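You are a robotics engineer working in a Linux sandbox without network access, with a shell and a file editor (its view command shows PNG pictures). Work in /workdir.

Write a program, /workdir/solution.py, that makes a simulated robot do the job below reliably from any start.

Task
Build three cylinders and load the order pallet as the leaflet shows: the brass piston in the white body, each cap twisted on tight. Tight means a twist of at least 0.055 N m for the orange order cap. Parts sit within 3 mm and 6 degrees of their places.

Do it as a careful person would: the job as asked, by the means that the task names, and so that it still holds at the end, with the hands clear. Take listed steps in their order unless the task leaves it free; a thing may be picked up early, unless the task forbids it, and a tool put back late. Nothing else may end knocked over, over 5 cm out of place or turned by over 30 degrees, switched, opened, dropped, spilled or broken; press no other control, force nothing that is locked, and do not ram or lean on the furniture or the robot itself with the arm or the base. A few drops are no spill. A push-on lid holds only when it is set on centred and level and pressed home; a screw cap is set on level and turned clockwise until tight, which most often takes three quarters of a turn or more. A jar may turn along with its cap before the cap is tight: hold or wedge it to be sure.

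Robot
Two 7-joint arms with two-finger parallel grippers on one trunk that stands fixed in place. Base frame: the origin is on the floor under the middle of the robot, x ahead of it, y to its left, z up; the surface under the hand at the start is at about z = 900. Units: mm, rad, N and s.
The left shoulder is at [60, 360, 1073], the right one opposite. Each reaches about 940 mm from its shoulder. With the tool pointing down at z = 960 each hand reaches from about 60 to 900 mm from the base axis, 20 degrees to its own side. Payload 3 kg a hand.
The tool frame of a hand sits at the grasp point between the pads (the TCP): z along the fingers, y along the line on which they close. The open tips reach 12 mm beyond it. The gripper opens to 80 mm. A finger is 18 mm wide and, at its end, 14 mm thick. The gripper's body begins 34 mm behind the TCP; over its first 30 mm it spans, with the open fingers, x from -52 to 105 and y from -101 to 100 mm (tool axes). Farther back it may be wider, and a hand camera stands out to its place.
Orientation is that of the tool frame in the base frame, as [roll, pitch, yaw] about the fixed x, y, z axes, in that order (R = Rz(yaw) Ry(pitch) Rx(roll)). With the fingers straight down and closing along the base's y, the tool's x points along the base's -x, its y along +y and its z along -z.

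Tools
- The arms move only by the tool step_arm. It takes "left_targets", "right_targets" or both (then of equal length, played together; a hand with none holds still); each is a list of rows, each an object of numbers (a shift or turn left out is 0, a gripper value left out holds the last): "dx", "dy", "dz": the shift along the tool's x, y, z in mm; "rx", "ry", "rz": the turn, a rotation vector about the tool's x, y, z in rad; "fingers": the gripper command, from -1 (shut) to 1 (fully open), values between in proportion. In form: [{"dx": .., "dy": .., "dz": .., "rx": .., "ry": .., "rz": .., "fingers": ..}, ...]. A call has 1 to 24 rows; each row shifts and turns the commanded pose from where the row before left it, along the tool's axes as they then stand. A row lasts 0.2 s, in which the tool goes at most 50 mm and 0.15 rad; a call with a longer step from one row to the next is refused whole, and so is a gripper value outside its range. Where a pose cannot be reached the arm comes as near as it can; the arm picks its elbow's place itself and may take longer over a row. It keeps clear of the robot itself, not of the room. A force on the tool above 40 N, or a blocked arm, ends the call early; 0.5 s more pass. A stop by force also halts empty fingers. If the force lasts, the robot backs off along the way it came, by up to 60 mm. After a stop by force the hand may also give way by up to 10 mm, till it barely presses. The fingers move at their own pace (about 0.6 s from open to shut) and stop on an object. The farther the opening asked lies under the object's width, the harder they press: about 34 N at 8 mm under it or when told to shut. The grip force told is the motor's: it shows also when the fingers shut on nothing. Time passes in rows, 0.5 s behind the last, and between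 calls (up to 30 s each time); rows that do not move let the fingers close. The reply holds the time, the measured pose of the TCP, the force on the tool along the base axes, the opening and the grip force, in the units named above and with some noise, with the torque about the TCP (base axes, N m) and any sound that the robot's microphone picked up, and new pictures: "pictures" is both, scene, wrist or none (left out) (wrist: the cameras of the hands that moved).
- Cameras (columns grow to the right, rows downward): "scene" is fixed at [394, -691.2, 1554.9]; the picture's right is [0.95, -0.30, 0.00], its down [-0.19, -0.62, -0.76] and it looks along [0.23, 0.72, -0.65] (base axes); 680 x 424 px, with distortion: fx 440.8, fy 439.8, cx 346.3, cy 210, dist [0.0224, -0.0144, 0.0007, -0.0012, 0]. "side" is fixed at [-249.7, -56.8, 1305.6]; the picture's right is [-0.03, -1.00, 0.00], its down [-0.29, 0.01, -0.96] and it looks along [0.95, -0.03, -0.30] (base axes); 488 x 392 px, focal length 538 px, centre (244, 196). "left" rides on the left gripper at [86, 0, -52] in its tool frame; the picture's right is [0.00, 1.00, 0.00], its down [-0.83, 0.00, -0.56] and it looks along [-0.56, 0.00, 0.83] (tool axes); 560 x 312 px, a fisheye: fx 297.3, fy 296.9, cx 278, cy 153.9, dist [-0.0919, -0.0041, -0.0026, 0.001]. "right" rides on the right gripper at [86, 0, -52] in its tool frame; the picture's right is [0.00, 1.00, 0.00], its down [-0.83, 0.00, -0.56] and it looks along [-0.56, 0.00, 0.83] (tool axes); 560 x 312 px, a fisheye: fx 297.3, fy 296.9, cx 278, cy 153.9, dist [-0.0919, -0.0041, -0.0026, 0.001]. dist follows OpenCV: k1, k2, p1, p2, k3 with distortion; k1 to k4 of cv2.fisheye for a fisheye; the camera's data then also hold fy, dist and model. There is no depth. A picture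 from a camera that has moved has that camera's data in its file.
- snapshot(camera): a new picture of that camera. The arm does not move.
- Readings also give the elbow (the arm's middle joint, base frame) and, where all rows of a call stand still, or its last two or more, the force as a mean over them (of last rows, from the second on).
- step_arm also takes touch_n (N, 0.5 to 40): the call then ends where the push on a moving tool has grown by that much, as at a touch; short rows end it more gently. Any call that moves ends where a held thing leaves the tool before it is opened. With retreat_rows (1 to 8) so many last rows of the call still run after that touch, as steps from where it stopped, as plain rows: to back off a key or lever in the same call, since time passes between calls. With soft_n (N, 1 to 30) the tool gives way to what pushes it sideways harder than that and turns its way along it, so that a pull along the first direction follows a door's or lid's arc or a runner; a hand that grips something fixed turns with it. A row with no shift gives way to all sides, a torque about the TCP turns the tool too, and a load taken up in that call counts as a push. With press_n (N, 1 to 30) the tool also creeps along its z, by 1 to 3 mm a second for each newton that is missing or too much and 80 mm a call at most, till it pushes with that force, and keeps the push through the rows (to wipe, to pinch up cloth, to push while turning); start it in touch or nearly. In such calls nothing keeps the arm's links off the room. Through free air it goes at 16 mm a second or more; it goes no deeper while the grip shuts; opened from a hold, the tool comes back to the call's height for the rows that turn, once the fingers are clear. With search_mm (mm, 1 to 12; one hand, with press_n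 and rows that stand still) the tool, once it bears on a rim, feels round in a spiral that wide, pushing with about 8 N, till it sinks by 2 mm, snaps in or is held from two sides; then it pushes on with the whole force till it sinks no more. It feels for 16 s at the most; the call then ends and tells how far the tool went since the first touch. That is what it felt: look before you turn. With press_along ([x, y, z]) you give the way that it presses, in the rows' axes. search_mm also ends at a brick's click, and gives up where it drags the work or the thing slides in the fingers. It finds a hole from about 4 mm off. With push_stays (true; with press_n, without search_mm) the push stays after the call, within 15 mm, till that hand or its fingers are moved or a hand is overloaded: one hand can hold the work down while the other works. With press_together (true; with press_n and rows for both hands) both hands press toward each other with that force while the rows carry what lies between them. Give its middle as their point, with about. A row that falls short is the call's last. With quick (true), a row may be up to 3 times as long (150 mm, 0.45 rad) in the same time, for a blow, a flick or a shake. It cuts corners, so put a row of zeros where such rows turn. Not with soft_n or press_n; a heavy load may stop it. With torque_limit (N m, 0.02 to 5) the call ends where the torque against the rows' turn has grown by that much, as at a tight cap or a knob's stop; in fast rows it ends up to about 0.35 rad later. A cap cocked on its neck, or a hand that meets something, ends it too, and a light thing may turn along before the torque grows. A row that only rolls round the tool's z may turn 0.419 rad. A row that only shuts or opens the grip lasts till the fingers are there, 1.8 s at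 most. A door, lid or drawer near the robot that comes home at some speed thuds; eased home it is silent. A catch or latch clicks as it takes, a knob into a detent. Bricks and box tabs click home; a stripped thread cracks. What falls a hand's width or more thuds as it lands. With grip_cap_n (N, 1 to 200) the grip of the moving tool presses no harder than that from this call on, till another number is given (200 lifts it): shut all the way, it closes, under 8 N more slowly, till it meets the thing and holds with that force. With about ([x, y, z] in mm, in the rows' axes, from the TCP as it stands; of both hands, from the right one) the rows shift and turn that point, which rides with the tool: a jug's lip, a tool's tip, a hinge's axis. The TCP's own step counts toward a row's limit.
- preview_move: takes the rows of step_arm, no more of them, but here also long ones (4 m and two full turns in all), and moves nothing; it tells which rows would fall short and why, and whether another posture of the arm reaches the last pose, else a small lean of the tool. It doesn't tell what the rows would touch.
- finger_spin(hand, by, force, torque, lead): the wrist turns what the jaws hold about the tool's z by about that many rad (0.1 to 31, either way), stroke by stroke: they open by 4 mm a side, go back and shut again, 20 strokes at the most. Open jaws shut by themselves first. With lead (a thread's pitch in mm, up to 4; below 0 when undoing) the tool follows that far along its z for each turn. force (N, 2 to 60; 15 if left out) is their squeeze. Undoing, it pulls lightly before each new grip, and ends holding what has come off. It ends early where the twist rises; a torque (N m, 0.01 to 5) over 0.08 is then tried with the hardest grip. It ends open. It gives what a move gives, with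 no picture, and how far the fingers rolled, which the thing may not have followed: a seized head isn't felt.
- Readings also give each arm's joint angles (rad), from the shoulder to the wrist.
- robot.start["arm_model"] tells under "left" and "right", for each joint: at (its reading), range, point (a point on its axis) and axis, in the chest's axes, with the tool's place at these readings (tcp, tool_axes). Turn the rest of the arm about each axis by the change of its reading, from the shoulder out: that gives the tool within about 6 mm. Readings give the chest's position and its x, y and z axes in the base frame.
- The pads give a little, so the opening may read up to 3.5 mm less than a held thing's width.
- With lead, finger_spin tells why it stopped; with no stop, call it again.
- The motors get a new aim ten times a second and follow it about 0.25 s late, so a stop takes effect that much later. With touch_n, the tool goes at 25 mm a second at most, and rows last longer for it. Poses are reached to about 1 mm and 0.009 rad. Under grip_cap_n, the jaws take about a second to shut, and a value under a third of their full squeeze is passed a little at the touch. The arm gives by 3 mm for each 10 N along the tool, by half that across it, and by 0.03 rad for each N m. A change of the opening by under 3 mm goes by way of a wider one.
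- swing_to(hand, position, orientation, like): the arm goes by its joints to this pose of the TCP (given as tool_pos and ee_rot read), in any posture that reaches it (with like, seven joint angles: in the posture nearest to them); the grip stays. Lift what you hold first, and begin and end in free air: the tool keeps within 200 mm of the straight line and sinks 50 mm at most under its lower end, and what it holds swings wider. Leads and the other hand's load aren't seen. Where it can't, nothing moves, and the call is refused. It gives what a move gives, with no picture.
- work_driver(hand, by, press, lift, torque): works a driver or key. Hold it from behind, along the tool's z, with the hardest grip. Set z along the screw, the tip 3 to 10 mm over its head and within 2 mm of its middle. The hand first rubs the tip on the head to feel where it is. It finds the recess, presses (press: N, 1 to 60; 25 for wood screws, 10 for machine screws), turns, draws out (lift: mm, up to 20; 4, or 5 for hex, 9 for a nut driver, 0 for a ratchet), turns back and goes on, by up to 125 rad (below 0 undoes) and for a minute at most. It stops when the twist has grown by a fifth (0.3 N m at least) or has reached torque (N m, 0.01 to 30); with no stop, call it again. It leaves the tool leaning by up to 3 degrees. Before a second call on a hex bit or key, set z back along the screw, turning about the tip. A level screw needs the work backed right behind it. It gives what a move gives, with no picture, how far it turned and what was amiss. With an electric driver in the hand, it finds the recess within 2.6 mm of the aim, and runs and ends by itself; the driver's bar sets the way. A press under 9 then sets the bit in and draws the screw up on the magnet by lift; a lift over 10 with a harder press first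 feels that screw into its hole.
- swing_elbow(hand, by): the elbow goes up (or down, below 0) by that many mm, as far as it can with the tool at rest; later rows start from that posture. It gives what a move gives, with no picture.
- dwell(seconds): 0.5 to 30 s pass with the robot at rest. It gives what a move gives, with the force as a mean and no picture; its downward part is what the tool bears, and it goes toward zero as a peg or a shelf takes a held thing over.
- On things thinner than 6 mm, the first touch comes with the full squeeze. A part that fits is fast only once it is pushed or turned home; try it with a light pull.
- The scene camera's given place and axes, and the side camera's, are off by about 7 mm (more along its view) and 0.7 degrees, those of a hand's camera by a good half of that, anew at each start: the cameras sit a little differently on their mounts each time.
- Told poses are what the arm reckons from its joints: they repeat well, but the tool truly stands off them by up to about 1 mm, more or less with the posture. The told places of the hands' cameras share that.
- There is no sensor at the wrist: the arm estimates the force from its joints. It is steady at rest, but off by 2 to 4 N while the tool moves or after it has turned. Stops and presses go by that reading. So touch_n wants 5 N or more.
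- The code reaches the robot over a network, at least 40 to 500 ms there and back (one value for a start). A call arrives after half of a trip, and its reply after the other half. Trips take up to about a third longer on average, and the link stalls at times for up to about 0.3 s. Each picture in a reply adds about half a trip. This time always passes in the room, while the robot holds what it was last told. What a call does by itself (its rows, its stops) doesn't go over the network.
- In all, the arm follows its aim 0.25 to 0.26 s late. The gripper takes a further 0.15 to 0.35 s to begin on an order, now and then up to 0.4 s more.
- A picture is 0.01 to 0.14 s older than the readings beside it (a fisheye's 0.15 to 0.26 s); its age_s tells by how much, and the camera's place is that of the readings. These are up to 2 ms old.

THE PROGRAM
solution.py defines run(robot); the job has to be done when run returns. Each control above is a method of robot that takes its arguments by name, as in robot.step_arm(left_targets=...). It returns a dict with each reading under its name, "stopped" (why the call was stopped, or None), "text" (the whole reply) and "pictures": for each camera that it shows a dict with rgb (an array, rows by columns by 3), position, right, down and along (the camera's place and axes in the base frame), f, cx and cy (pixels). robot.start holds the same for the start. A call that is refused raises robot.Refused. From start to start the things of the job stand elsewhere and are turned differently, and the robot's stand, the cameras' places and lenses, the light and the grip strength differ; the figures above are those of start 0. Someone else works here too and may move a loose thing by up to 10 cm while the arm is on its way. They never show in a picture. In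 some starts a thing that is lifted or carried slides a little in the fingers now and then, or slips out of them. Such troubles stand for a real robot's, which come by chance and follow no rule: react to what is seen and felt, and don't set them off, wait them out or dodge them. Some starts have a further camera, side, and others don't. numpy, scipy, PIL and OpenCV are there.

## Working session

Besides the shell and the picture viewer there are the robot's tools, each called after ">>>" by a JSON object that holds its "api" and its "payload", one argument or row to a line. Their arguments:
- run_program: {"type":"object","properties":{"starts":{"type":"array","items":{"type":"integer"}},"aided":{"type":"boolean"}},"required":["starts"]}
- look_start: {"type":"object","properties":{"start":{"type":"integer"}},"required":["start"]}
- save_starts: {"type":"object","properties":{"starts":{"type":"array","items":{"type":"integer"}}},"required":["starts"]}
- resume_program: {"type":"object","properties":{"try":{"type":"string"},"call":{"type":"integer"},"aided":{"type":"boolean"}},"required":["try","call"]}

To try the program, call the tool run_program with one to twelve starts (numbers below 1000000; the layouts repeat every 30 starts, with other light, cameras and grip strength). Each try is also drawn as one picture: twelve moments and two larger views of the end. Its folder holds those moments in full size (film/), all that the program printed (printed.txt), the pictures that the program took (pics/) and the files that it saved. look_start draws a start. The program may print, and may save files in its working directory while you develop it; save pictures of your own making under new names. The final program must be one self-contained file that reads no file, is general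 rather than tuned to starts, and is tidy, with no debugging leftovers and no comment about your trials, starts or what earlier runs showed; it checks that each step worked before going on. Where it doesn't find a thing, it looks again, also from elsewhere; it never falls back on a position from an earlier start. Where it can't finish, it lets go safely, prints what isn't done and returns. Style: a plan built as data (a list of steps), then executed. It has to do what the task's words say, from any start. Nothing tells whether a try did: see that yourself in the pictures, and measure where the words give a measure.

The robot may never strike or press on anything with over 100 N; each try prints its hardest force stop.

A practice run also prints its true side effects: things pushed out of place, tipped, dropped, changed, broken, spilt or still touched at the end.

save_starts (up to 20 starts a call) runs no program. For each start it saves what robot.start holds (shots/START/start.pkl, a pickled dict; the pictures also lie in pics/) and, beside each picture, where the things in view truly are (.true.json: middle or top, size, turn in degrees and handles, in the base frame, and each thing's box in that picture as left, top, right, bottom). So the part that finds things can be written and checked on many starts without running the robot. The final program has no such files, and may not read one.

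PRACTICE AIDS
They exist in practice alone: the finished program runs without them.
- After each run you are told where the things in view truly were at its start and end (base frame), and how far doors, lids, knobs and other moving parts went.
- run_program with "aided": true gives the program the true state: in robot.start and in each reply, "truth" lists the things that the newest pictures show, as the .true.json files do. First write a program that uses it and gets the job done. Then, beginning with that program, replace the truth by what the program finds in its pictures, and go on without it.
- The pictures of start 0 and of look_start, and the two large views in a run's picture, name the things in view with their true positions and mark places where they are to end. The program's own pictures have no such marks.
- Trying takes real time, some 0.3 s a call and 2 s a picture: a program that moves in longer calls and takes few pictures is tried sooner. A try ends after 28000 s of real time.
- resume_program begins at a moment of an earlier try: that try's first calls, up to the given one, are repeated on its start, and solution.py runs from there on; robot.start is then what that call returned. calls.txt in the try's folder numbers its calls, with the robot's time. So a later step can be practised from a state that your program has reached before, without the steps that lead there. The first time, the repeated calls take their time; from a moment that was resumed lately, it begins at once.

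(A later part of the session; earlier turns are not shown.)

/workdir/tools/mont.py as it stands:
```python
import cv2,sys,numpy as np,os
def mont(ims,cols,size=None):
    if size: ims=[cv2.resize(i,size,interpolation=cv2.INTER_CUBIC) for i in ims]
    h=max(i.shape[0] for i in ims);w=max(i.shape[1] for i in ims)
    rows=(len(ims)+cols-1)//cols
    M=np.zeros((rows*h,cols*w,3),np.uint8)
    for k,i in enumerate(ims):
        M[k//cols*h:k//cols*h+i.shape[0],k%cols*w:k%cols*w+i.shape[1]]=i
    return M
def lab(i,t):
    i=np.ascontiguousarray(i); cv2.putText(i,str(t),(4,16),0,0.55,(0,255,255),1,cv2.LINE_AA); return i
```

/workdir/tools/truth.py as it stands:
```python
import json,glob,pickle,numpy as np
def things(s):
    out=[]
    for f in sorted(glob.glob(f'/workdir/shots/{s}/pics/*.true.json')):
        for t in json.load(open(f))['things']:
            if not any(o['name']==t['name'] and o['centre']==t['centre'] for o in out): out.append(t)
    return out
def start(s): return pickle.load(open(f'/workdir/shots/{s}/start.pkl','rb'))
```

View /tmp/a.png

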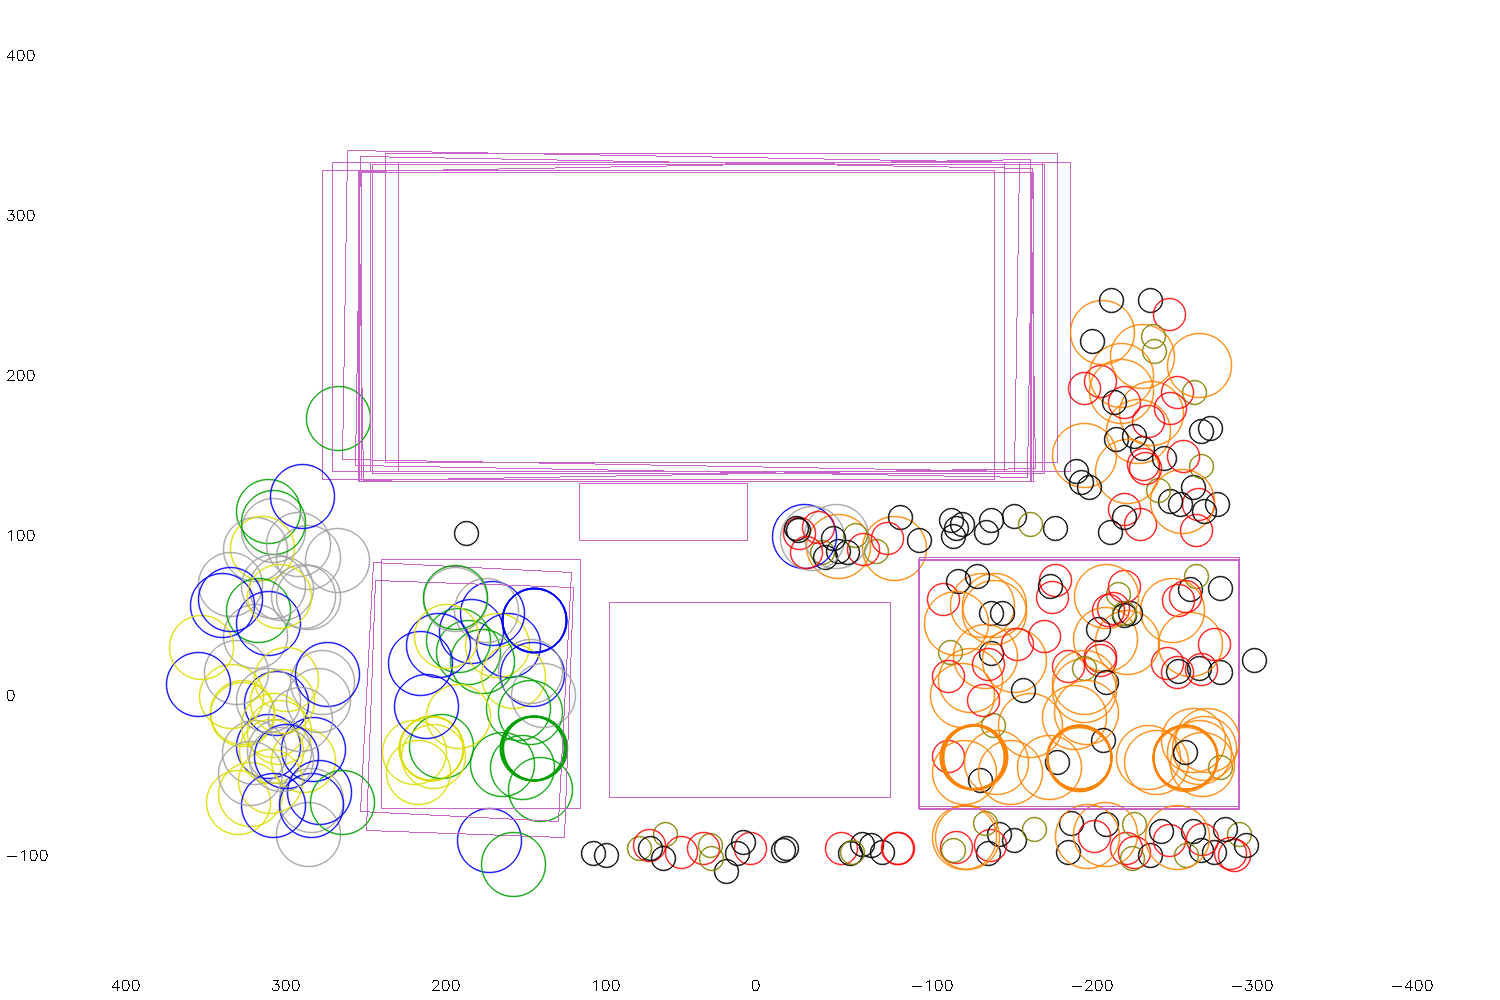

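```bash
cd /workdir; python3 -c "
import sys;sys.path.insert(0,'tools')
from truth import *
for s in range(30):
  for t in things(s):
    if t['tilt']: print(s,t)
print({(t['name'],tuple(t['size'])) for s in range(30) for t in things(s)})
for s in range(30):
  d=start(s); print(s,[(k,v['rgb'].shape[:2],round(v['f']),v.get('model')) for k,v in d['pictures'].items()], np.round(d['pictures']['scene']['position']), d['left_ee_rot'],d['right_ee_rot'])
" | cut -c1-260
```

```text
8 {'name': 'orange order cap', 'centre': [503.0, 276.0, 906.0], 'size': [40.0, 40.0, 8.0], 'yaw': 176.0, 'tilt': 9, 'foot_top_z': [899.0, 914.0], 'box': [189, 145, 216, 168]}
10 {'name': 'orange order cap', 'centre': [324.0, 144.0, 907.0], 'size': [40.0, 40.0, 8.0], 'yaw': 166.0, 'tilt': 9, 'foot_top_z': [899.0, 914.0], 'box': [78, 48, 101, 78]}
15 {'name': 'orange order cap', 'centre': [377.0, -222.0, 906.0], 'size': [40.0, 40.0, 8.0], 'yaw': -59.0, 'tilt': 9, 'foot_top_z': [899.0, 914.0]}
16 {'name': 'black order spring', 'centre': [520.0, 240.0, 908.0], 'size': [15.0, 15.0, 14.0], 'yaw': -91.0, 'tilt': 90, 'foot_top_z': [897.0, 918.0], 'box': [125, 164, 134, 176]}
22 {'name': 'orange order cap', 'centre': [398.0, -214.0, 909.0], 'size': [40.0, 40.0, 8.0], 'yaw': 92.0, 'tilt': 1, 'foot_top_z': [904.0, 913.0]}
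23 {'name': 'orange order cap', 'centre': [322.0, 280.0, 906.0], 'size': [40.0, 40.0, 8.0], 'yaw': -46.0, 'tilt': 8, 'foot_top_z': [898.0, 915.0], 'box': [147, 42, 182, 78]}
24 {'name': 'orange order cap', 'centre': [463.0, -135.0, 906.0], 'size': [40.0, 40.0, 8.0], 'yaw': -143.0, 'tilt': 9, 'foot_top_z': [899.0, 914.0], 'box': [52, 20, 77, 53]}
26 {'name': 'orange order cap', 'centre': [632.0, -84.0, 909.0], 'size': [40.0, 40.0, 8.0], 'yaw': -63.0, 'tilt': 1, 'foot_top_z': [904.0, 913.0], 'box': [61, 182, 78, 201]}
27 {'name': 'orange order cap', 'centre': [373.0, 205.0, 906.0], 'size': [40.0, 40.0, 8.0], 'yaw': 14.0, 'tilt': 9, 'foot_top_z': [899.0, 914.0], 'box': [63, 74, 84, 103]}
29 {'name': 'orange order cap', 'centre': [333.0, -193.0, 906.0], 'size': [40.0, 40.0, 8.0], 'yaw': -55.0, 'tilt': 8, 'foot_top_z': [899.0, 914.0], 'box': [35, -12, 59, 21]}
{('brass order piston', (16.0, 16.0, 21.0)), ('red order piston', (20.0, 20.0, 21.0)), ('blue order body', (40.0, 40.0, 25.0)), ('order body tray', (124.0, 156.0, 9.0)), ('green order body', (40.0, 40.0, 25.0)), ('order leaflet', (420.0, 193.0, 265.0)), ('orde
0 [('scene', (424, 680), 441, 'radial'), ('right', (312, 560), 297, 'fisheye'), ('left', (312, 560), 297, 'fisheye'), ('side', (392, 488), 538, None)] [ 394. -691. 1555.] [3.142, 0.0, -3.141] [3.141, 0.0, -3.141]
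1 [('scene', (424, 680), 571, 'radial'), ('right', (312, 560), 297, 'fisheye'), ('left', (312, 560), 297, 'fisheye'), ('side', (392, 488), 538, None)] [  337. -1007.  1753.] [-3.141, 0.001, 3.14] [-3.141, 0.0, 3.142]
2 [('scene', (424, 680), 571, 'radial'), ('right', (312, 560), 297, 'fisheye'), ('left', (312, 560), 297, 'fisheye'), ('side', (392, 488), 445, None)] [ -65. -169. 1619.] [-3.14, 0.003, -3.141] [-3.141, 0.0, -3.142]
3 [('scene', (424, 680), 537, 'radial'), ('right', (312, 560), 297, 'fisheye'), ('left', (312, 560), 297, 'fisheye'), ('side', (392, 488), 441, None)] [ -50. -118. 1648.] [-3.141, 0.0, 3.141] [3.14, 0.0, -3.142]
4 [('scene', (424, 680), 571, 'radial'), ('right', (312, 560), 297, 'fisheye'), ('left', (312, 560), 297, 'fisheye'), ('side', (392, 488), 536, None)] [  47.    5. 1740.] [-3.141, 0.0, 3.142] [-3.142, 0.0, 3.141]
5 [('scene', (424, 680), 450, 'radial'), ('right', (312, 560), 297, 'fisheye'), ('left', (312, 560), 297, 'fisheye'), ('side', (392, 488), 538, None)] [  18. -177. 1726.] [-3.142, 0.0, 3.14] [-3.141, 0.0, -3.142]
6 [('scene', (424, 680), 517, 'radial'), ('right', (312, 560), 297, 'fisheye'), ('left', (312, 560), 297, 'fisheye'), ('side', (392, 488), 429, None)] [ -25. -112. 1712.] [-3.14, 0.0, 3.141] [-3.14, 0.0, -3.14]
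7 [('scene', (424, 680), 488, 'radial'), ('right', (312, 560), 297, 'fisheye'), ('left', (312, 560), 297, 'fisheye'), ('side', (392, 488), 494, None)] [  90.  -30. 1783.] [3.141, 0.0, -3.142] [3.141, 0.0, 3.14]
8 [('scene', (424, 680), 333, 'radial'), ('right', (312, 560), 297, 'fisheye'), ('left', (312, 560), 297, 'fisheye'), ('side', (392, 488), 427, None)] [ -88.   41. 1509.] [3.141, -0.001, -3.142] [-3.141, 0.0, -3.141]
9 [('scene', (424, 680), 495, 'radial'), ('right', (312, 560), 297, 'fisheye'), ('left', (312, 560), 297, 'fisheye'), ('side', (392, 488), 411, None)] [ -12.  -92. 1599.] [3.141, 0.0, 3.141] [-3.141, 0.0, 3.141]
10 [('scene', (424, 680), 556, 'radial'), ('right', (312, 560), 297, 'fisheye'), ('left', (312, 560), 297, 'fisheye'), ('side', (392, 488), 417, None)] [-1.000e+00 -2.220e+02  1.579e+03] [-3.136, -0.002, -3.14] [-3.141, 0.0, -3.14]
11 [('scene', (424, 680), 571, 'radial'), ('right', (312, 560), 297, 'fisheye'), ('left', (312, 560), 297, 'fisheye'), ('side', (392, 488), 490, None)] [ 125. -594. 1570.] [3.142, 0.002, 3.139] [3.142, 0.0, 3.14]
12 [('scene', (424, 680), 513, 'radial'), ('right', (312, 560), 297, 'fisheye'), ('left', (312, 560), 297, 'fisheye'), ('side', (392, 488), 408, None)] [  17.  -61. 1721.] [3.14, 0.0, 3.14] [-3.141, 0.0, -3.141]
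13 [('scene', (424, 680), 571, 'radial'), ('right', (312, 560), 297, 'fisheye'), ('left', (312, 560), 297, 'fisheye'), ('side', (392, 488), 538, None)] [  224. -1049.  1714.] [3.141, 0.0, -3.142] [-3.14, 0.0, -3.14]
14 [('scene', (424, 680), 465, 'radial'), ('right', (312, 560), 297, 'fisheye'), ('left', (312, 560), 297, 'fisheye'), ('side', (392, 488), 444, None)] [ -38.   19. 1635.] [-3.14, 0.002, -3.141] [3.141, 0.0, -3.142]
15 [('scene', (424, 680), 516, 'radial'), ('right', (312, 560), 297, 'fisheye'), ('left', (312, 560), 297, 'fisheye'), ('side', (392, 488), 488, None)] [-176. -221. 1535.] [-3.141, 0.0, -3.142] [-3.141, 0.0, 3.142]
16 [('scene', (424, 680), 525, 'radial'), ('right', (312, 560), 297, 'fisheye'), ('left', (312, 560), 297, 'fisheye'), ('side', (392, 488), 432, None)] [  41. -155. 1671.] [3.141, 0.0, 3.141] [-3.138, -0.001, -3.141]
17 [('scene', (424, 680), 466, 'radial'), ('right', (312, 560), 297, 'fisheye'), ('left', (312, 560), 297, 'fisheye'), ('side', (392, 488), 538, None)] [ 921.   -2. 1706.] [3.136, -0.005, -3.135] [-3.142, 0.0, -3.14]
18 [('scene', (424, 680), 506, 'radial'), ('right', (312, 560), 297, 'fisheye'), ('left', (312, 560), 297, 'fisheye'), ('side', (392, 488), 538, None)] [ 910. -398. 1749.] [-3.142, 0.0, 3.142] [-3.141, 0.0, 3.141]
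19 [('scene', (424, 680), 482, 'radial'), ('right', (312, 560), 297, 'fisheye'), ('left', (312, 560), 297, 'fisheye'), ('side', (392, 488), 469, None)] [ -20. -168. 1762.] [-3.141, 0.0, -3.141] [-3.141, 0.0, 3.14]
20 [('scene', (424, 680), 571, 'radial'), ('right', (312, 560), 297, 'fisheye'), ('left', (312, 560), 297, 'fisheye'), ('side', (392, 488), 411, None)] [   8. -231. 1549.] [-3.141, 0.0, -3.141] [-3.141, 0.0, -3.14]
21 [('scene', (424, 680), 549, 'radial'), ('right', (312, 560), 297, 'fisheye'), ('left', (312, 560), 297, 'fisheye'), ('side', (392, 488), 538, None)] [ -54. -204. 1514.] [3.136, -0.003, 3.138] [3.142, 0.0, -3.14]
22 [('scene', (424, 680), 475, 'radial'), ('right', (312, 560), 297, 'fisheye'), ('left', (312, 560), 297, 'fisheye'), ('side', (392, 488), 466, None)] [  35.  -71. 1694.] [-3.141, 0.0, 3.142] [-3.14, -0.002, -3.14]
23 [('scene', (424, 680), 556, 'radial'), ('right', (312, 560), 297, 'fisheye'), ('left', (312, 560), 297, 'fisheye'), ('side', (392, 488), 476, None)] [ -47. -242. 1490.] [3.14, 0.0, 3.14] [3.141, 0.0, 3.142]
24 [('scene', (424, 680), 449, 'radial'), ('right', (312, 560), 297, 'fisheye'), ('left', (312, 560), 297, 'fisheye'), ('side', (392, 488), 477, None)] [ 914. -428. 1772.] [3.142, 0.0, 3.142] [-3.142, 0.002, -3.142]
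25 [('scene', (424, 680), 488, 'radial'), ('right', (312, 560), 297, 'fisheye'), ('left', (312, 560), 297, 'fisheye'), ('side', (392, 488), 432, None)] [  44. -198. 1661.] [3.142, 0.0, -3.141] [-3.142, 0.0, -3.142]
26 [('scene', (424, 680), 508, 'radial'), ('right', (312, 560), 297, 'fisheye'), ('left', (312, 560), 297, 'fisheye'), ('side', (392, 488), 389, None)] [  23. -225. 1610.] [-3.141, 0.0, 3.141] [3.142, 0.0, 3.14]
27 [('scene', (424, 680), 453, 'radial'), ('right', (312, 560), 297, 'fisheye'), ('left', (312, 560), 297, 'fisheye'), ('side', (392, 488), 538, None)] [ 681. -267. 1522.] [3.141, 0.0, 3.141] [-3.14, 0.0, -3.138]
28 [('scene', (424, 680), 528, 'radial'), ('right', (312, 560), 297, 'fisheye'), ('left', (312, 560), 297, 'fisheye'), ('side', (392, 488), 372, None)] [  13.  -99. 1755.] [-3.142, 0.0, 3.14] [3.141, 0.0, 3.142]
29 [('scene', (424, 680), 482, 'radial'), ('right', (312, 560), 297, 'fisheye'), ('left', (312, 560), 297, 'fisheye'), ('side', (392, 488), 486, None)] [  33.  -73. 1758.] [3.138, 0.002, 3.137] [3.142, 0.0, 3.14]
```

>>> {"api": "look_start", "payload": {
  "start": 16
}}

```text
clock: 0.0
left_tool_pos: [331.3, 491.7, 1223.3]
left_ee_rot: [3.141, 0.0, 3.141]
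left_contact_force: [0.0, 0.0, 0.0]
left_ft_torque: [0.0, 0.0, 0.0]
left_gripper_width: 79.9
left_grip_force: 0.0
left_joint angles: [-0.311, -0.812, -0.091, 2.386, -0.066, 1.566, -0.374]
left_elbow: [-107.1, 313.9, 1350.1]
right_tool_pos: [531.5, 105.9, 1158.6]
right_ee_rot: [-3.138, -0.001, -3.141]
right_contact_force: [0.0, 0.0, 0.0]
right_ft_torque: [0.0, 0.0, 0.0]
right_gripper_width: 79.9
right_grip_force: 0.1
right_joint angles: [0.712, 0.342, 0.084, 1.384, -0.03, 1.419, 0.796]
right_elbow: [194.0, -235.1, 1343.0]
chest position: [0.0, 0.0, 1072.9]
chest axes: [[1.0, 0.0, 0.0], [0.0, 1.0, 0.0], [0.0, 0.0, 1.0]]
pictures: runs/003_start16/pics/000_scene.png, runs/003_start16/pics/000_right.png, runs/003_start16/pics/000_left.png, runs/003_start16/pics/000_side.png
```

View /workdir/runs/003_start16/pics/000_scene.png

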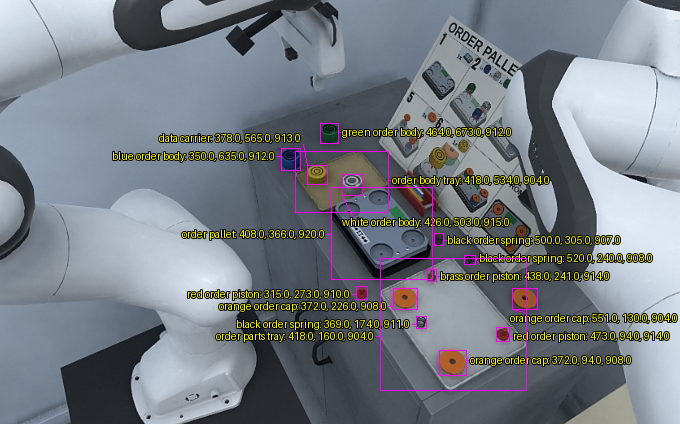

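```bash
cd /workdir; mkdir -p exp; cat > exp/base.py <<'E'
import math, pickle, time
import numpy as np, cv2
from scipy.spatial.transform import Rotation as Rot
np.set_printoptions(precision=2, suppress=True)
def down(yaw, tilt=0.0, roll=0.0):
    """yaw: heading the camera looks along; tilt>0 swings the fingers forward"""
    return Rot.from_euler('z',yaw).as_matrix() @ Rot.from_euler('y',-tilt).as_matrix() @ Rot.from_euler('x',roll).as_matrix() @ np.diag([-1.,1,-1])
class Bot:
    def __init__(s, robot):
        s.r=robot; s.last=robot.start; s.log=[]
    def pose(s,h):
        return np.array(s.last[h+'_tool_pos'],float), Rot.from_euler('xyz',s.last[h+'_ee_rot']).as_matrix()
    def do(s,name,**k):
        s.last=getattr(s.r,name)(**k)
        s.log.append((name,k,{a:b for a,b in s.last.items() if a!='pictures'}))
        if s.last.get('stopped'): print('STOPPED',s.last['stopped'])
        return s.last
    def rows(s,h,p,R,step=40,turn=0.14,fingers=None):
        p0,R0=s.pose(h); p=np.array(p,float)
        if R is None: R=R0
        rv=Rot.from_matrix(R0.T@R).as_rotvec()
        n=max(1,math.ceil(max(np.linalg.norm(p-p0)/step,np.linalg.norm(rv)/turn)))
        out=[]
        for i in range(n):
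            Ri=R0@Rot.from_rotvec(rv*i/n).as_matrix()
            d=Ri.T@(p-p0)/n
            r=dict(zip(('dx','dy','dz','rx','ry','rz'),map(float,[*d,*(rv/n)])))
            if fingers is not None: r['fingers']=fingers
            out.append(r)
        return out
    def go(s,h,p,R=None,step=40,turn=0.14,fingers=None,pic=None,still=0,say=True,**k):
        rows=s.rows(h,p,R,step,turn,fingers)+[{}]*still
        while rows:
            part,rows=rows[:24],rows[24:]
            kk=dict(k)
            if pic and not rows: kk['pictures']=pic
            r=s.do('step_arm',**{h+'_targets':part},**kk)
            if r['stopped']: break
        if say: s.say(h,p,R)
        return r
    def say(s,h,p=None,R=None,tag=''):
        q,Q=s.pose(h); L=s.last
        print(tag,f"t={L['clock']:.1f}",h,q,'err',None if p is None else q-p, None if R is None else np.round(Rot.from_matrix(Q@R.T).as_rotvec(),3).tolist(),'F',L[h+'_contact_force'],'T',L[h+'_ft_torque'],'w',L[h+'_gripper_width'],'g',L[h+'_grip_force'])
    def grip(s,h,w,**k):
        r=s.do('step_arm',**{h+'_targets':[{'fingers':max(-1,min(1,w/40-1))}]},**k); s.say(h,tag='grip'); return r
    def save(s): pickle.dump(s.log,open('log.pkl','wb'))
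E
cat > exp/e1.py <<'E'
def run(robot):
    b=Bot(robot)
    print(robot.start.get('truth'))
    print([a for a in dir(robot) if not a.startswith('__')])
    P=np.array([618.,-30,0]); a=math.radians(-45)
    u=np.array([math.cos(a),math.sin(a),0]);v=np.array([-u[1],u[0],0]);z=np.array([0,0,1.])
    W=lambda U,V,Z:P+u*U+v*V+z*Z
    h='right'
    # leaflet
    for V in (140,35,-70):
        b.go(h,W(60,V,1130),down(a,0.45),pic='wrist',still=2)
    print(b.last['text'])
    for V in (-70,35,140):
        b.go(h,W(40,V,1020),down(a,0.45),pic='wrist',still=2)
    b.go(h,W(0,0,1100),down(a),pic='both',still=2)
    b.go(h,W(0,0,1030),down(a),pic='wrist',still=2)
    b.go(h,W(0,0,980),down(a),pic='wrist',still=2)
    b.go(h,W(30,-58,965),down(a),pic='wrist',still=2)
    b.go(h,W(30,-58,1000),down(a))
    T=robot.start['truth']
    T=T['things'] if isinstance(T,dict) else T
    for n,i in (('green order body',0),('red order piston',0),('orange order cap',1),('black order spring',0),('red order piston',1),('brass order piston',0)):
        c=np.array([t for t in T if t['name']==n][i]['centre'])
        b.go(h,[c[0],c[1],1020],down(a),pic='wrist',still=2)
        b.go(h,[c[0],c[1],955],down(a),pic='wrist',still=2)
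        b.go(h,[c[0],c[1],1020],down(a))
    # look at own gripper with the other camera
    b.go(h,[450,-100,1200],down(0))
    b.go('left',[450,130,1200],down(-math.pi/2,0.9),pic='both',still=2)
    b.go(h,[450,-20,1200],down(math.radians(45)))
    b.do('snapshot',camera='left')
    b.grip(h,10)
    b.do('snapshot',camera='left');b.do('snapshot',camera='right');b.do('snapshot',camera='side');b.do('snapshot',camera='scene')
    b.save()
E
cat exp/base.py exp/e1.py > solution.py
```

```text
(no output)
```

>>> {"api": "run_program", "payload": {
  "starts": [0],
  "aided": true
}}

```text
start 0: the program ran to its end; ended at 53 s after 38 calls; force stops 0; side effects: none; picture: runs/004_start0/film.png
truly, at the start (base frame, mm): green order body middle [764.0, 73.0, 916.0], turned 47.0 degrees; red order piston middle [512.0, -4.0, 910.0], turned -92.0 degrees; black order spring middle [433.0, -243.0, 911.0], turned -142.0 degrees; white order body middle [865.0, 160.0, 911.0], turned 42.0 degrees; brass order piston middle [557.0, -362.0, 910.0], turned 174.0 degrees; black order spring middle [472.0, -273.0, 911.0], turned 51.0 degrees; blue order body middle [810.0, 203.0, 912.0], turned -99.0 degrees; red order piston middle [523.0, -280.0, 910.0], turned 92.0 degrees; black order spring middle [549.0, -175.0, 911.0], turned -14.0 degrees; data carrier middle [738.0, 132.0, 913.0], turned -135.0 degrees; orange order cap middle [647.0, -137.0, 904.0], turned -141.0 degrees; orange order cap middle [447.0, -150.0, 908.0], turned 45.0 degrees; orange order cap middle [400.0, -197.0, 908.0], turned 45.0 degrees; order parts tray middle [479.0, -183.0, 904.0], turned -135.0 degrees; order pallet middle [618.0, -30.0, 920.0], turned 135.0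 degrees; order leaflet middle [794.0, -192.0, 1033.0], turned -135.0 degrees
truly, at the end (base frame, mm): green order body middle [764.0, 73.0, 916.0], turned 47.0 degrees; red order piston middle [512.0, -4.0, 910.0], turned -92.0 degrees; black order spring middle [433.0, -243.0, 911.0], turned -142.0 degrees; white order body middle [865.0, 160.0, 911.0], turned 42.0 degrees; brass order piston middle [557.0, -362.0, 910.0], turned 174.0 degrees; black order spring middle [472.0, -273.0, 911.0], turned 51.0 degrees; blue order body middle [810.0, 203.0, 912.0], turned -99.0 degrees; red order piston middle [523.0, -280.0, 910.0], turned 92.0 degrees; black order spring middle [549.0, -175.0, 911.0], turned -14.0 degrees; data carrier middle [738.0, 132.0, 913.0], turned -135.0 degrees; orange order cap middle [647.0, -137.0, 904.0], turned -141.0 degrees; orange order cap middle [447.0, -150.0, 908.0], turned 45.0 degrees; orange order cap middle [400.0, -197.0, 908.0], turned 45.0 degrees; order pallet middle [618.0, -30.0, 920.0], turned 135.0 degrees; order parts tray middle [479.0, -183.0, 904.0], turned -135.0 degrees; hex key set middle [739.0, -74.0, 914.0], turned -135.0 degrees
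r [-0.5  1.  -0.1] [0.0, 0.003, -0.007] F [-0.2, -1.0, 2.9] T [0.18, -0.11, -0.06] w 80.1 g 0.0
 t=25.8 right [512.2  -3.6 954.8] err [ 0.2  0.4 -0.2] [0.003, -0.005, 0.004] F [0.6, -1.8, 2.0] T [0.2, 0.04, 0.05] w 80.1 g 0.0
 t=26.9 right [ 513.    -4.1 1019.6] err [ 1.  -0.1 -0.4] [-0.003, 0.006, 0.002] F [-0.5, -0.1, 0.8] T [-0.06, -0.17, 0.02] w 80.1 g 0.0
 t=28.8 right [ 446.5 -149.7 1019.7] err [-0.5  0.3 -0.3] [0.005, -0.003, -0.003] F [-0.6, 0.5, 1.2] T [-0.07, -0.04, 0.01] w 80.1 g 0.0
 t=30.2 right [ 446.9 -150.2  955.5] err [-0.1 -0.2  0.5] [-0.004, 0.001, 0.006] F [0.4, 0.2, 1.7] T [0.04, 0.01, 0.02] w 80.1 g 0.0
 t=31.2 right [ 446.5 -149.7 1020.5] err [-0.5  0.3  0.5] [0.004, -0.001, -0.003] F [0.4, -0.3, 0.9] T [0.09, -0.1, -0.02] w 80.1 g 0.0
 t=32.8 right [ 432.9 -243.3 1020.1] err [-0.1 -0.3  0.1] [-0.003, 0.003, -0.002] F [0.2, -1.3, 1.3] T [0.12, -0.1, -0.07] w 80.1 g 0.1
 t=34.2 right [ 433.8 -242.7  955.4] err [0.8 0.3 0.4] [-0.003, 0.003, -0.002] F [-1.0, 1.0, 2.0] T [-0.08, -0.09, -0.05] w 80.1 g 0.0
 t=35.2 right [ 432.8 -243.3 1019.3] err [-0.2 -0.3 -0.7] [0.003, -0.008, -0.001] F [0.6, -0.1, 1.1] T [-0.03, 0.02, -0.07] w 80.1 g 0.0
 t=36.7 right [ 522.8 -279.6 1019.9] err [-0.2  0.4 -0.1] [-0.003, 0.005, 0.009] F [-0.3, 2.1, 2.4] T [-0.23, -0.15, -0.08] w 80.1 g 0.0
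 t=38.1 right [ 523.  -279.9  954.9] err [ 0.   0.1 -0.1] [0.0, 0.003, -0.003] F [-0.3, 0.0, 2.0] T [0.1, -0.11, -0.13] w 80.1 g 0.0
 t=39.1 right [ 522.8 -280.  1020.6] err [-0.2  0.   0.6] [-0.001, -0.006, -0.003] F [1.4, -0.3, 0.9] T [0.0, -0.04, -0.01] w 80.1 g 0.1
 t=40.7 right [ 557.  -362.3 1018.7] err [ 0.  -0.3 -1.3] [0.004, 0.003, 0.001] F [0.4, 0.9, 1.3] T [-0.09, 0.03, -0.09] w 80.1 g 0.0
 t=42.1 right [ 557.6 -361.9  955.4] err [0.6 0.1 0.4] [-0.0, -0.003, 0.002] F [-0.2, 1.0, 1.1] T [-0.05, -0.07, -0.01] w 80.1 g 0.1
 t=43.1 right [ 556.5 -362.  1020.1] err [-0.5  0.   0.1] [-0.0, -0.003, 0.002] F [1.6, 0.2, 0.4] T [0.01, 0.08, -0.11] w 80.1 g 0.0
 t=45.6 right [ 451.7  -99.3 1200.1] err [1.7 0.7 0.1] [0.002, 0.003, -0.004] F [-0.4, 0.5, 1.2] T [-0.01, -0.12, 0.02] w 80.1 g 0.2
 t=49.1 left [ 450.   129.9 1200. ] err [ 0.  -0.1  0. ] [-0.002, -0.001, -0.001] F [-1.3, 3.8, -1.1] T [-0.79, 0.12, 0.06] w 80.1 g 0.0
 t=51.1 right [ 449.7  -19.4 1199.8] err [-0.3  0.6 -0.2] [-0.001, -0.001, 0.003] F [-2.2, 0.7, 2.8] T [-0.08, -0.14, 0.15] w 80.1 g 0.1
grip t=53.1 right [ 449.7  -19.5 1199.9] err None None F [-2.0, -0.2, 3.9] T [0.02, -0.09, 0.14] w 9.9 g 0.1
```

```bash
cd /workdir/runs/004_start0; ls . pics film | head -120 | tr '\n' ' '; cut -c1-300 printed.txt | sed -n 2,50p; head -5 calls.txt | cut -c1-300
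cd /workdir; python3 -c "
import sys,glob;sys.path.insert(0,'tools')
from mont import *
fs=sorted(glob.glob('runs/004_start0/pics/*right.png'))
ims=[lab(cv2.imread(f)[::-1,::-1],f[-13:]) for f in fs]
cv2.imwrite('/tmp/a.png',mont(ims[1:7],2,(980,546)))
cv2.imwrite('/tmp/b.png',mont(ims[7:13],2,(980,546)))
"
```

```text
.: calls.txt film film.png log.pkl pics printed.txt solution.py  film: 00_0s.png 01_6s.png 02_13s.png 03_18s.png 04_24s.png 05_30s.png 06_30s.png 07_37s.png 08_42s.png 09_49s.png 10_53s.png 11_53s.png  pics: 000_left.json 000_left.png 000_right.json 000_right.png 000_scene.json 000_scene.png 000_side.json 000_side.png 001_right.json 001_right.png 002_right.json 002_right.png 003_right.json 003_right.png 005_right.json 005_right.png 006_right.json 006_right.png 007_right.json 007_right.png 008_right.json 008_right.png 008_scene.json 008_scene.png 009_right.json 009_right.png 010_right.json 010_right.png 011_right.json 011_right.png 014_right.json 014_right.png 015_right.json 015_right.png 017_right.json 017_right.png 019_right.json 019_right.png 021_right.json 021_right.png 022_right.json 022_right.png 025_right.json 025_right.png 026_right.json 026_right.png 028_right.json 028_right.png 030_right.json 030_right.png 032_right.json 032_right.png 033_right.json 033_right.png 037_left.json 037_left.png 037_scene.json 037_scene.png 039_left.json 039_left.png 041_left.json 041_left.png 042_right.json 042_right.png 043_side.json 043_side.png 044_scene.json 044_scene.png ['Refused', '_answer', '_n', 'start']
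 t=2.6 right [ 749.6   18.4 1132.9] err [-9.82 -8.17  2.9 ] [0.008, 0.013, 0.026] F [0.6, 1.1, 0.1] T [-0.26, 0.0, -0.1] w 80.1 g 0.0
 t=4.5 right [ 684.7  -48.3 1130.4] err [-0.48 -0.62  0.4 ] [0.005, -0.005, 0.003] F [-1.4, 0.8, 1.2] T [-0.24, -0.07, -0.15] w 80.1 g 0.0
 t=6.1 right [ 610.8 -122.  1129.8] err [-0.13 -0.08 -0.2 ] [-0.005, 0.002, -0.005] F [-0.2, -0.1, 0.6] T [-0.07, -0.27, -0.04] w 80.1 g 0.0
clock: 6.1
left_tool_pos: [543.1, 330.2, 1238.1]
left_ee_rot: [3.142, 0.002, -3.141]
left_contact_force: [0.1, 1.8, -0.1]
left_mean force: [0.38, 1.6, -0.17]
left_ft_torque: [-0.24, 0.0, 0.08]
left_gripper_width: 80.1
left_grip_force: 0.1
left_joint angles: [-0.021, -0.239, 0.072, 1.904, 0.017, 1.475, 0.045]
left_elbow: [64.9, 353.9, 1399.0]
right_tool_pos: [610.8, -122.0, 1129.8]
right_ee_rot: [-3.136, 0.452, 2.354]
right_contact_force: [-0.2, -0.1, 0.6]
right_mean force: [-0.3, 0.23, 0.63]
right_ft_torque: [-0.07, -0.27, -0.04]
right_gripper_width: 80.1
right_grip_force: 0.0
right_joint angles: [0.405, 0.059, 0.122, 1.901, -0.499, 1.117, 1.522]
right_elbow: [147.9, -311.1, 1384.1]
right joints allow a turn about the tool's z of: [0.524, -5.061]
chest position: [0.0, -0.1, 1073.0]
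chest axes: [[1.0, -0.0001, 0.0], [0.0001, 1.0, 0.0001], [0.0, -0.0001, 1.0]]
 t=7.7 right [ 596.7 -107.3 1020.8] err [-0.09  0.48  0.8 ] [0.004, -0.0, 0.005] F [1.9, 0.7, 0.5] T [-0.06, 0.1, -0.21] w 80.1 g 0.0
 t=9.3 right [ 671.1  -33.4 1019.5] err [ 0.07  0.14 -0.5 ] [0.0, 0.002, -0.003] F [0.6, 1.8, 1.5] T [-0.29, 0.02, -0.04] w 80.1 g 0.0
 t=10.9 right [ 745.6   41.  1020.5] err [0.32 0.29 0.5 ] [-0.002, -0.001, 0.005] F [0.7, 0.1, 0.6] T [-0.09, 0.05, -0.12] w 80.1 g 0.1
 t=12.9 right [ 617.8  -29.8 1099.6] err [-0.2  0.2 -0.4] [-0.0, -0.003, -0.003] F [0.8, 1.6, 1.8] T [-0.08, 0.07, -0.05] w 80.1 g 0.0
 t=14.4 right [ 617.9  -30.  1030.1] err [-0.1  0.   0.1] [-0.0, -0.003, -0.003] F [0.0, 0.3, -0.3] T [-0.03, -0.09, -0.13] w 80.1 g 0.1
 t=15.9 right [617.4 -29.9 979.8] err [-0.6  0.1 -0.2] [0.001, 0.006, 0.006] F [1.1, -0.1, 0.6] T [0.01, -0.04, 0.03] w 80.1 g 0.0
 t=17.3 right [597.8 -92.3 965.1] err [-0.4  -0.07  0.1 ] [-0.001, -0.003, -0.003] F [0.1, -0.1, 2.9] T [0.09, -0.04, -0.13] w 80.1 g 0.0
 t=18.1 right [598.3 -92.7 999.5] err [ 0.1  -0.47 -0.5 ] [0.001, 0.002, -0.002] F [1.6, -0.2, 0.5] T [-0.03, 0.0, -0.15] w 80.1 g 0.0
 t=20.2 right [ 737.7   47.8 1016.4] err [-26.3 -25.2  -3.6] [-0.003, -0.0, 0.004] F [-0.4, -0.8, 1.3] T [0.01, -0.13, -0.12] w 80.1 g 0.1
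 t=21.0 right [ 738.2   47.9 1014.4] err [-25.8 -25.1  59.4] [-0.003, -0.0, 0.004] F [-1.1, -1.2, 0.4] T [0.03, -0.17, 0.05] w 80.1 g 0.0
 t=21.8 right [ 738.3   47.8 1014.2] err [-25.7 -25.2  -5.8] [-0.001, -0.002, 0.004] F [-0.8, -2.1, 0.9] T [0.11, -0.17, 0.01] w 80.1 g 0.0
 t=24.4 right [ 511.5   -3.  1019.9] err [-0.5  1.  -0.1] [0.0, 0.003, -0.007] F [-0.2, -1.0, 2.9] T [0.18, -0.11, -0.06] w 80.1 g 0.0
 t=25.8 right [512.2  -3.6 954.8] err [ 0.2  0.4 -0.2] [0.003, -0.005, 0.004] F [0.6, -1.8, 2.0] T [0.2, 0.04, 0.05] w 80.1 g 0.0
 t=26.9 right [ 513.    -4.1 1019.6] err [ 1.  -0.1 -0.4] [-0.003, 0.006, 0.002] F [-0.5, -0.1, 0.8] T [-0.06, -0.17, 0.02] w 80.1 g 0.0
 t=28.8 right [ 446.5 -149.7 1019.7] err [-0.5  0.3 -0.3] [0.005, -0.003, -0.003] F [-0.6, 0.5, 1.2] T [-0.07, -0.04, 0.01] w 80.1 g 0.0
 t=30.2 right [ 446.9 -150.2  955.5] err [-0.1 -0.2  0.5] [-0.004, 0.001, 0.006] F [0.4, 0.2, 1.7] T [0.04, 0.01, 0.02] w 80.1 g 0.0
 t=31.2 right [ 446.5 -149.7 1020.5] err [-0.5  0.3  0.5] [0.004, -0.001, -0.003] F [0.4, -0.3, 0.9] T [0.09, -0.1, -0.02] w 80.1 g 0.0
 t=32.8 right [ 432.9 -243.3 1020.1] err [-0.1 -0.3  0.1] [-0.003, 0.003, -0.002] F [0.2, -1.3, 1.3] T [0.12, -0.1, -0.07] w 80.1 g 0.1
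 t=34.2 right [ 433.8 -242.7  955.4] err [0.8 0.3 0.4] [-0.003, 0.003, -0.002] F [-1.0, 1.0, 2.0] T [-0.08, -0.09, -0.05] w 80.1 g 0.0
 t=35.2 right [ 432.8 -243.3 1019.3] err [-0.2 -0.3 -0.7] [0.003, -0.008, -0.001] F [0.6, -0.1, 1.1] T [-0.03, 0.02, -0.07] w 80.1 g 0.0
 t=36.7 right [ 522.8 -279.6 1019.9] err [-0.2  0.4 -0.1] [-0.003, 0.005, 0.009] F [-0.3, 2.1, 2.4] T [-0.23, -0.15, -0.08] w 80.1 g 0.0
 t=38.1 right [ 523.  -279.9  954.9] err [ 0.   0.1 -0.1] [0.0, 0.003, -0.003] F [-0.3, 0.0, 2.0] T [0.1, -0.11, -0.13] w 80.1 g 0.0
 t=39.1 right [ 522.8 -280.  1020.6] err [-0.2  0.   0.6] [-0.001, -0.006, -0.003] F [1.4, -0.3, 0.9] T [0.0, -0.04, -0.01] w 80.1 g 0.1
1 2.6 s step_arm
2 4.5 s step_arm
3 6.1 s step_arm
4 7.7 s step_arm
5 9.3 s step_arm
```

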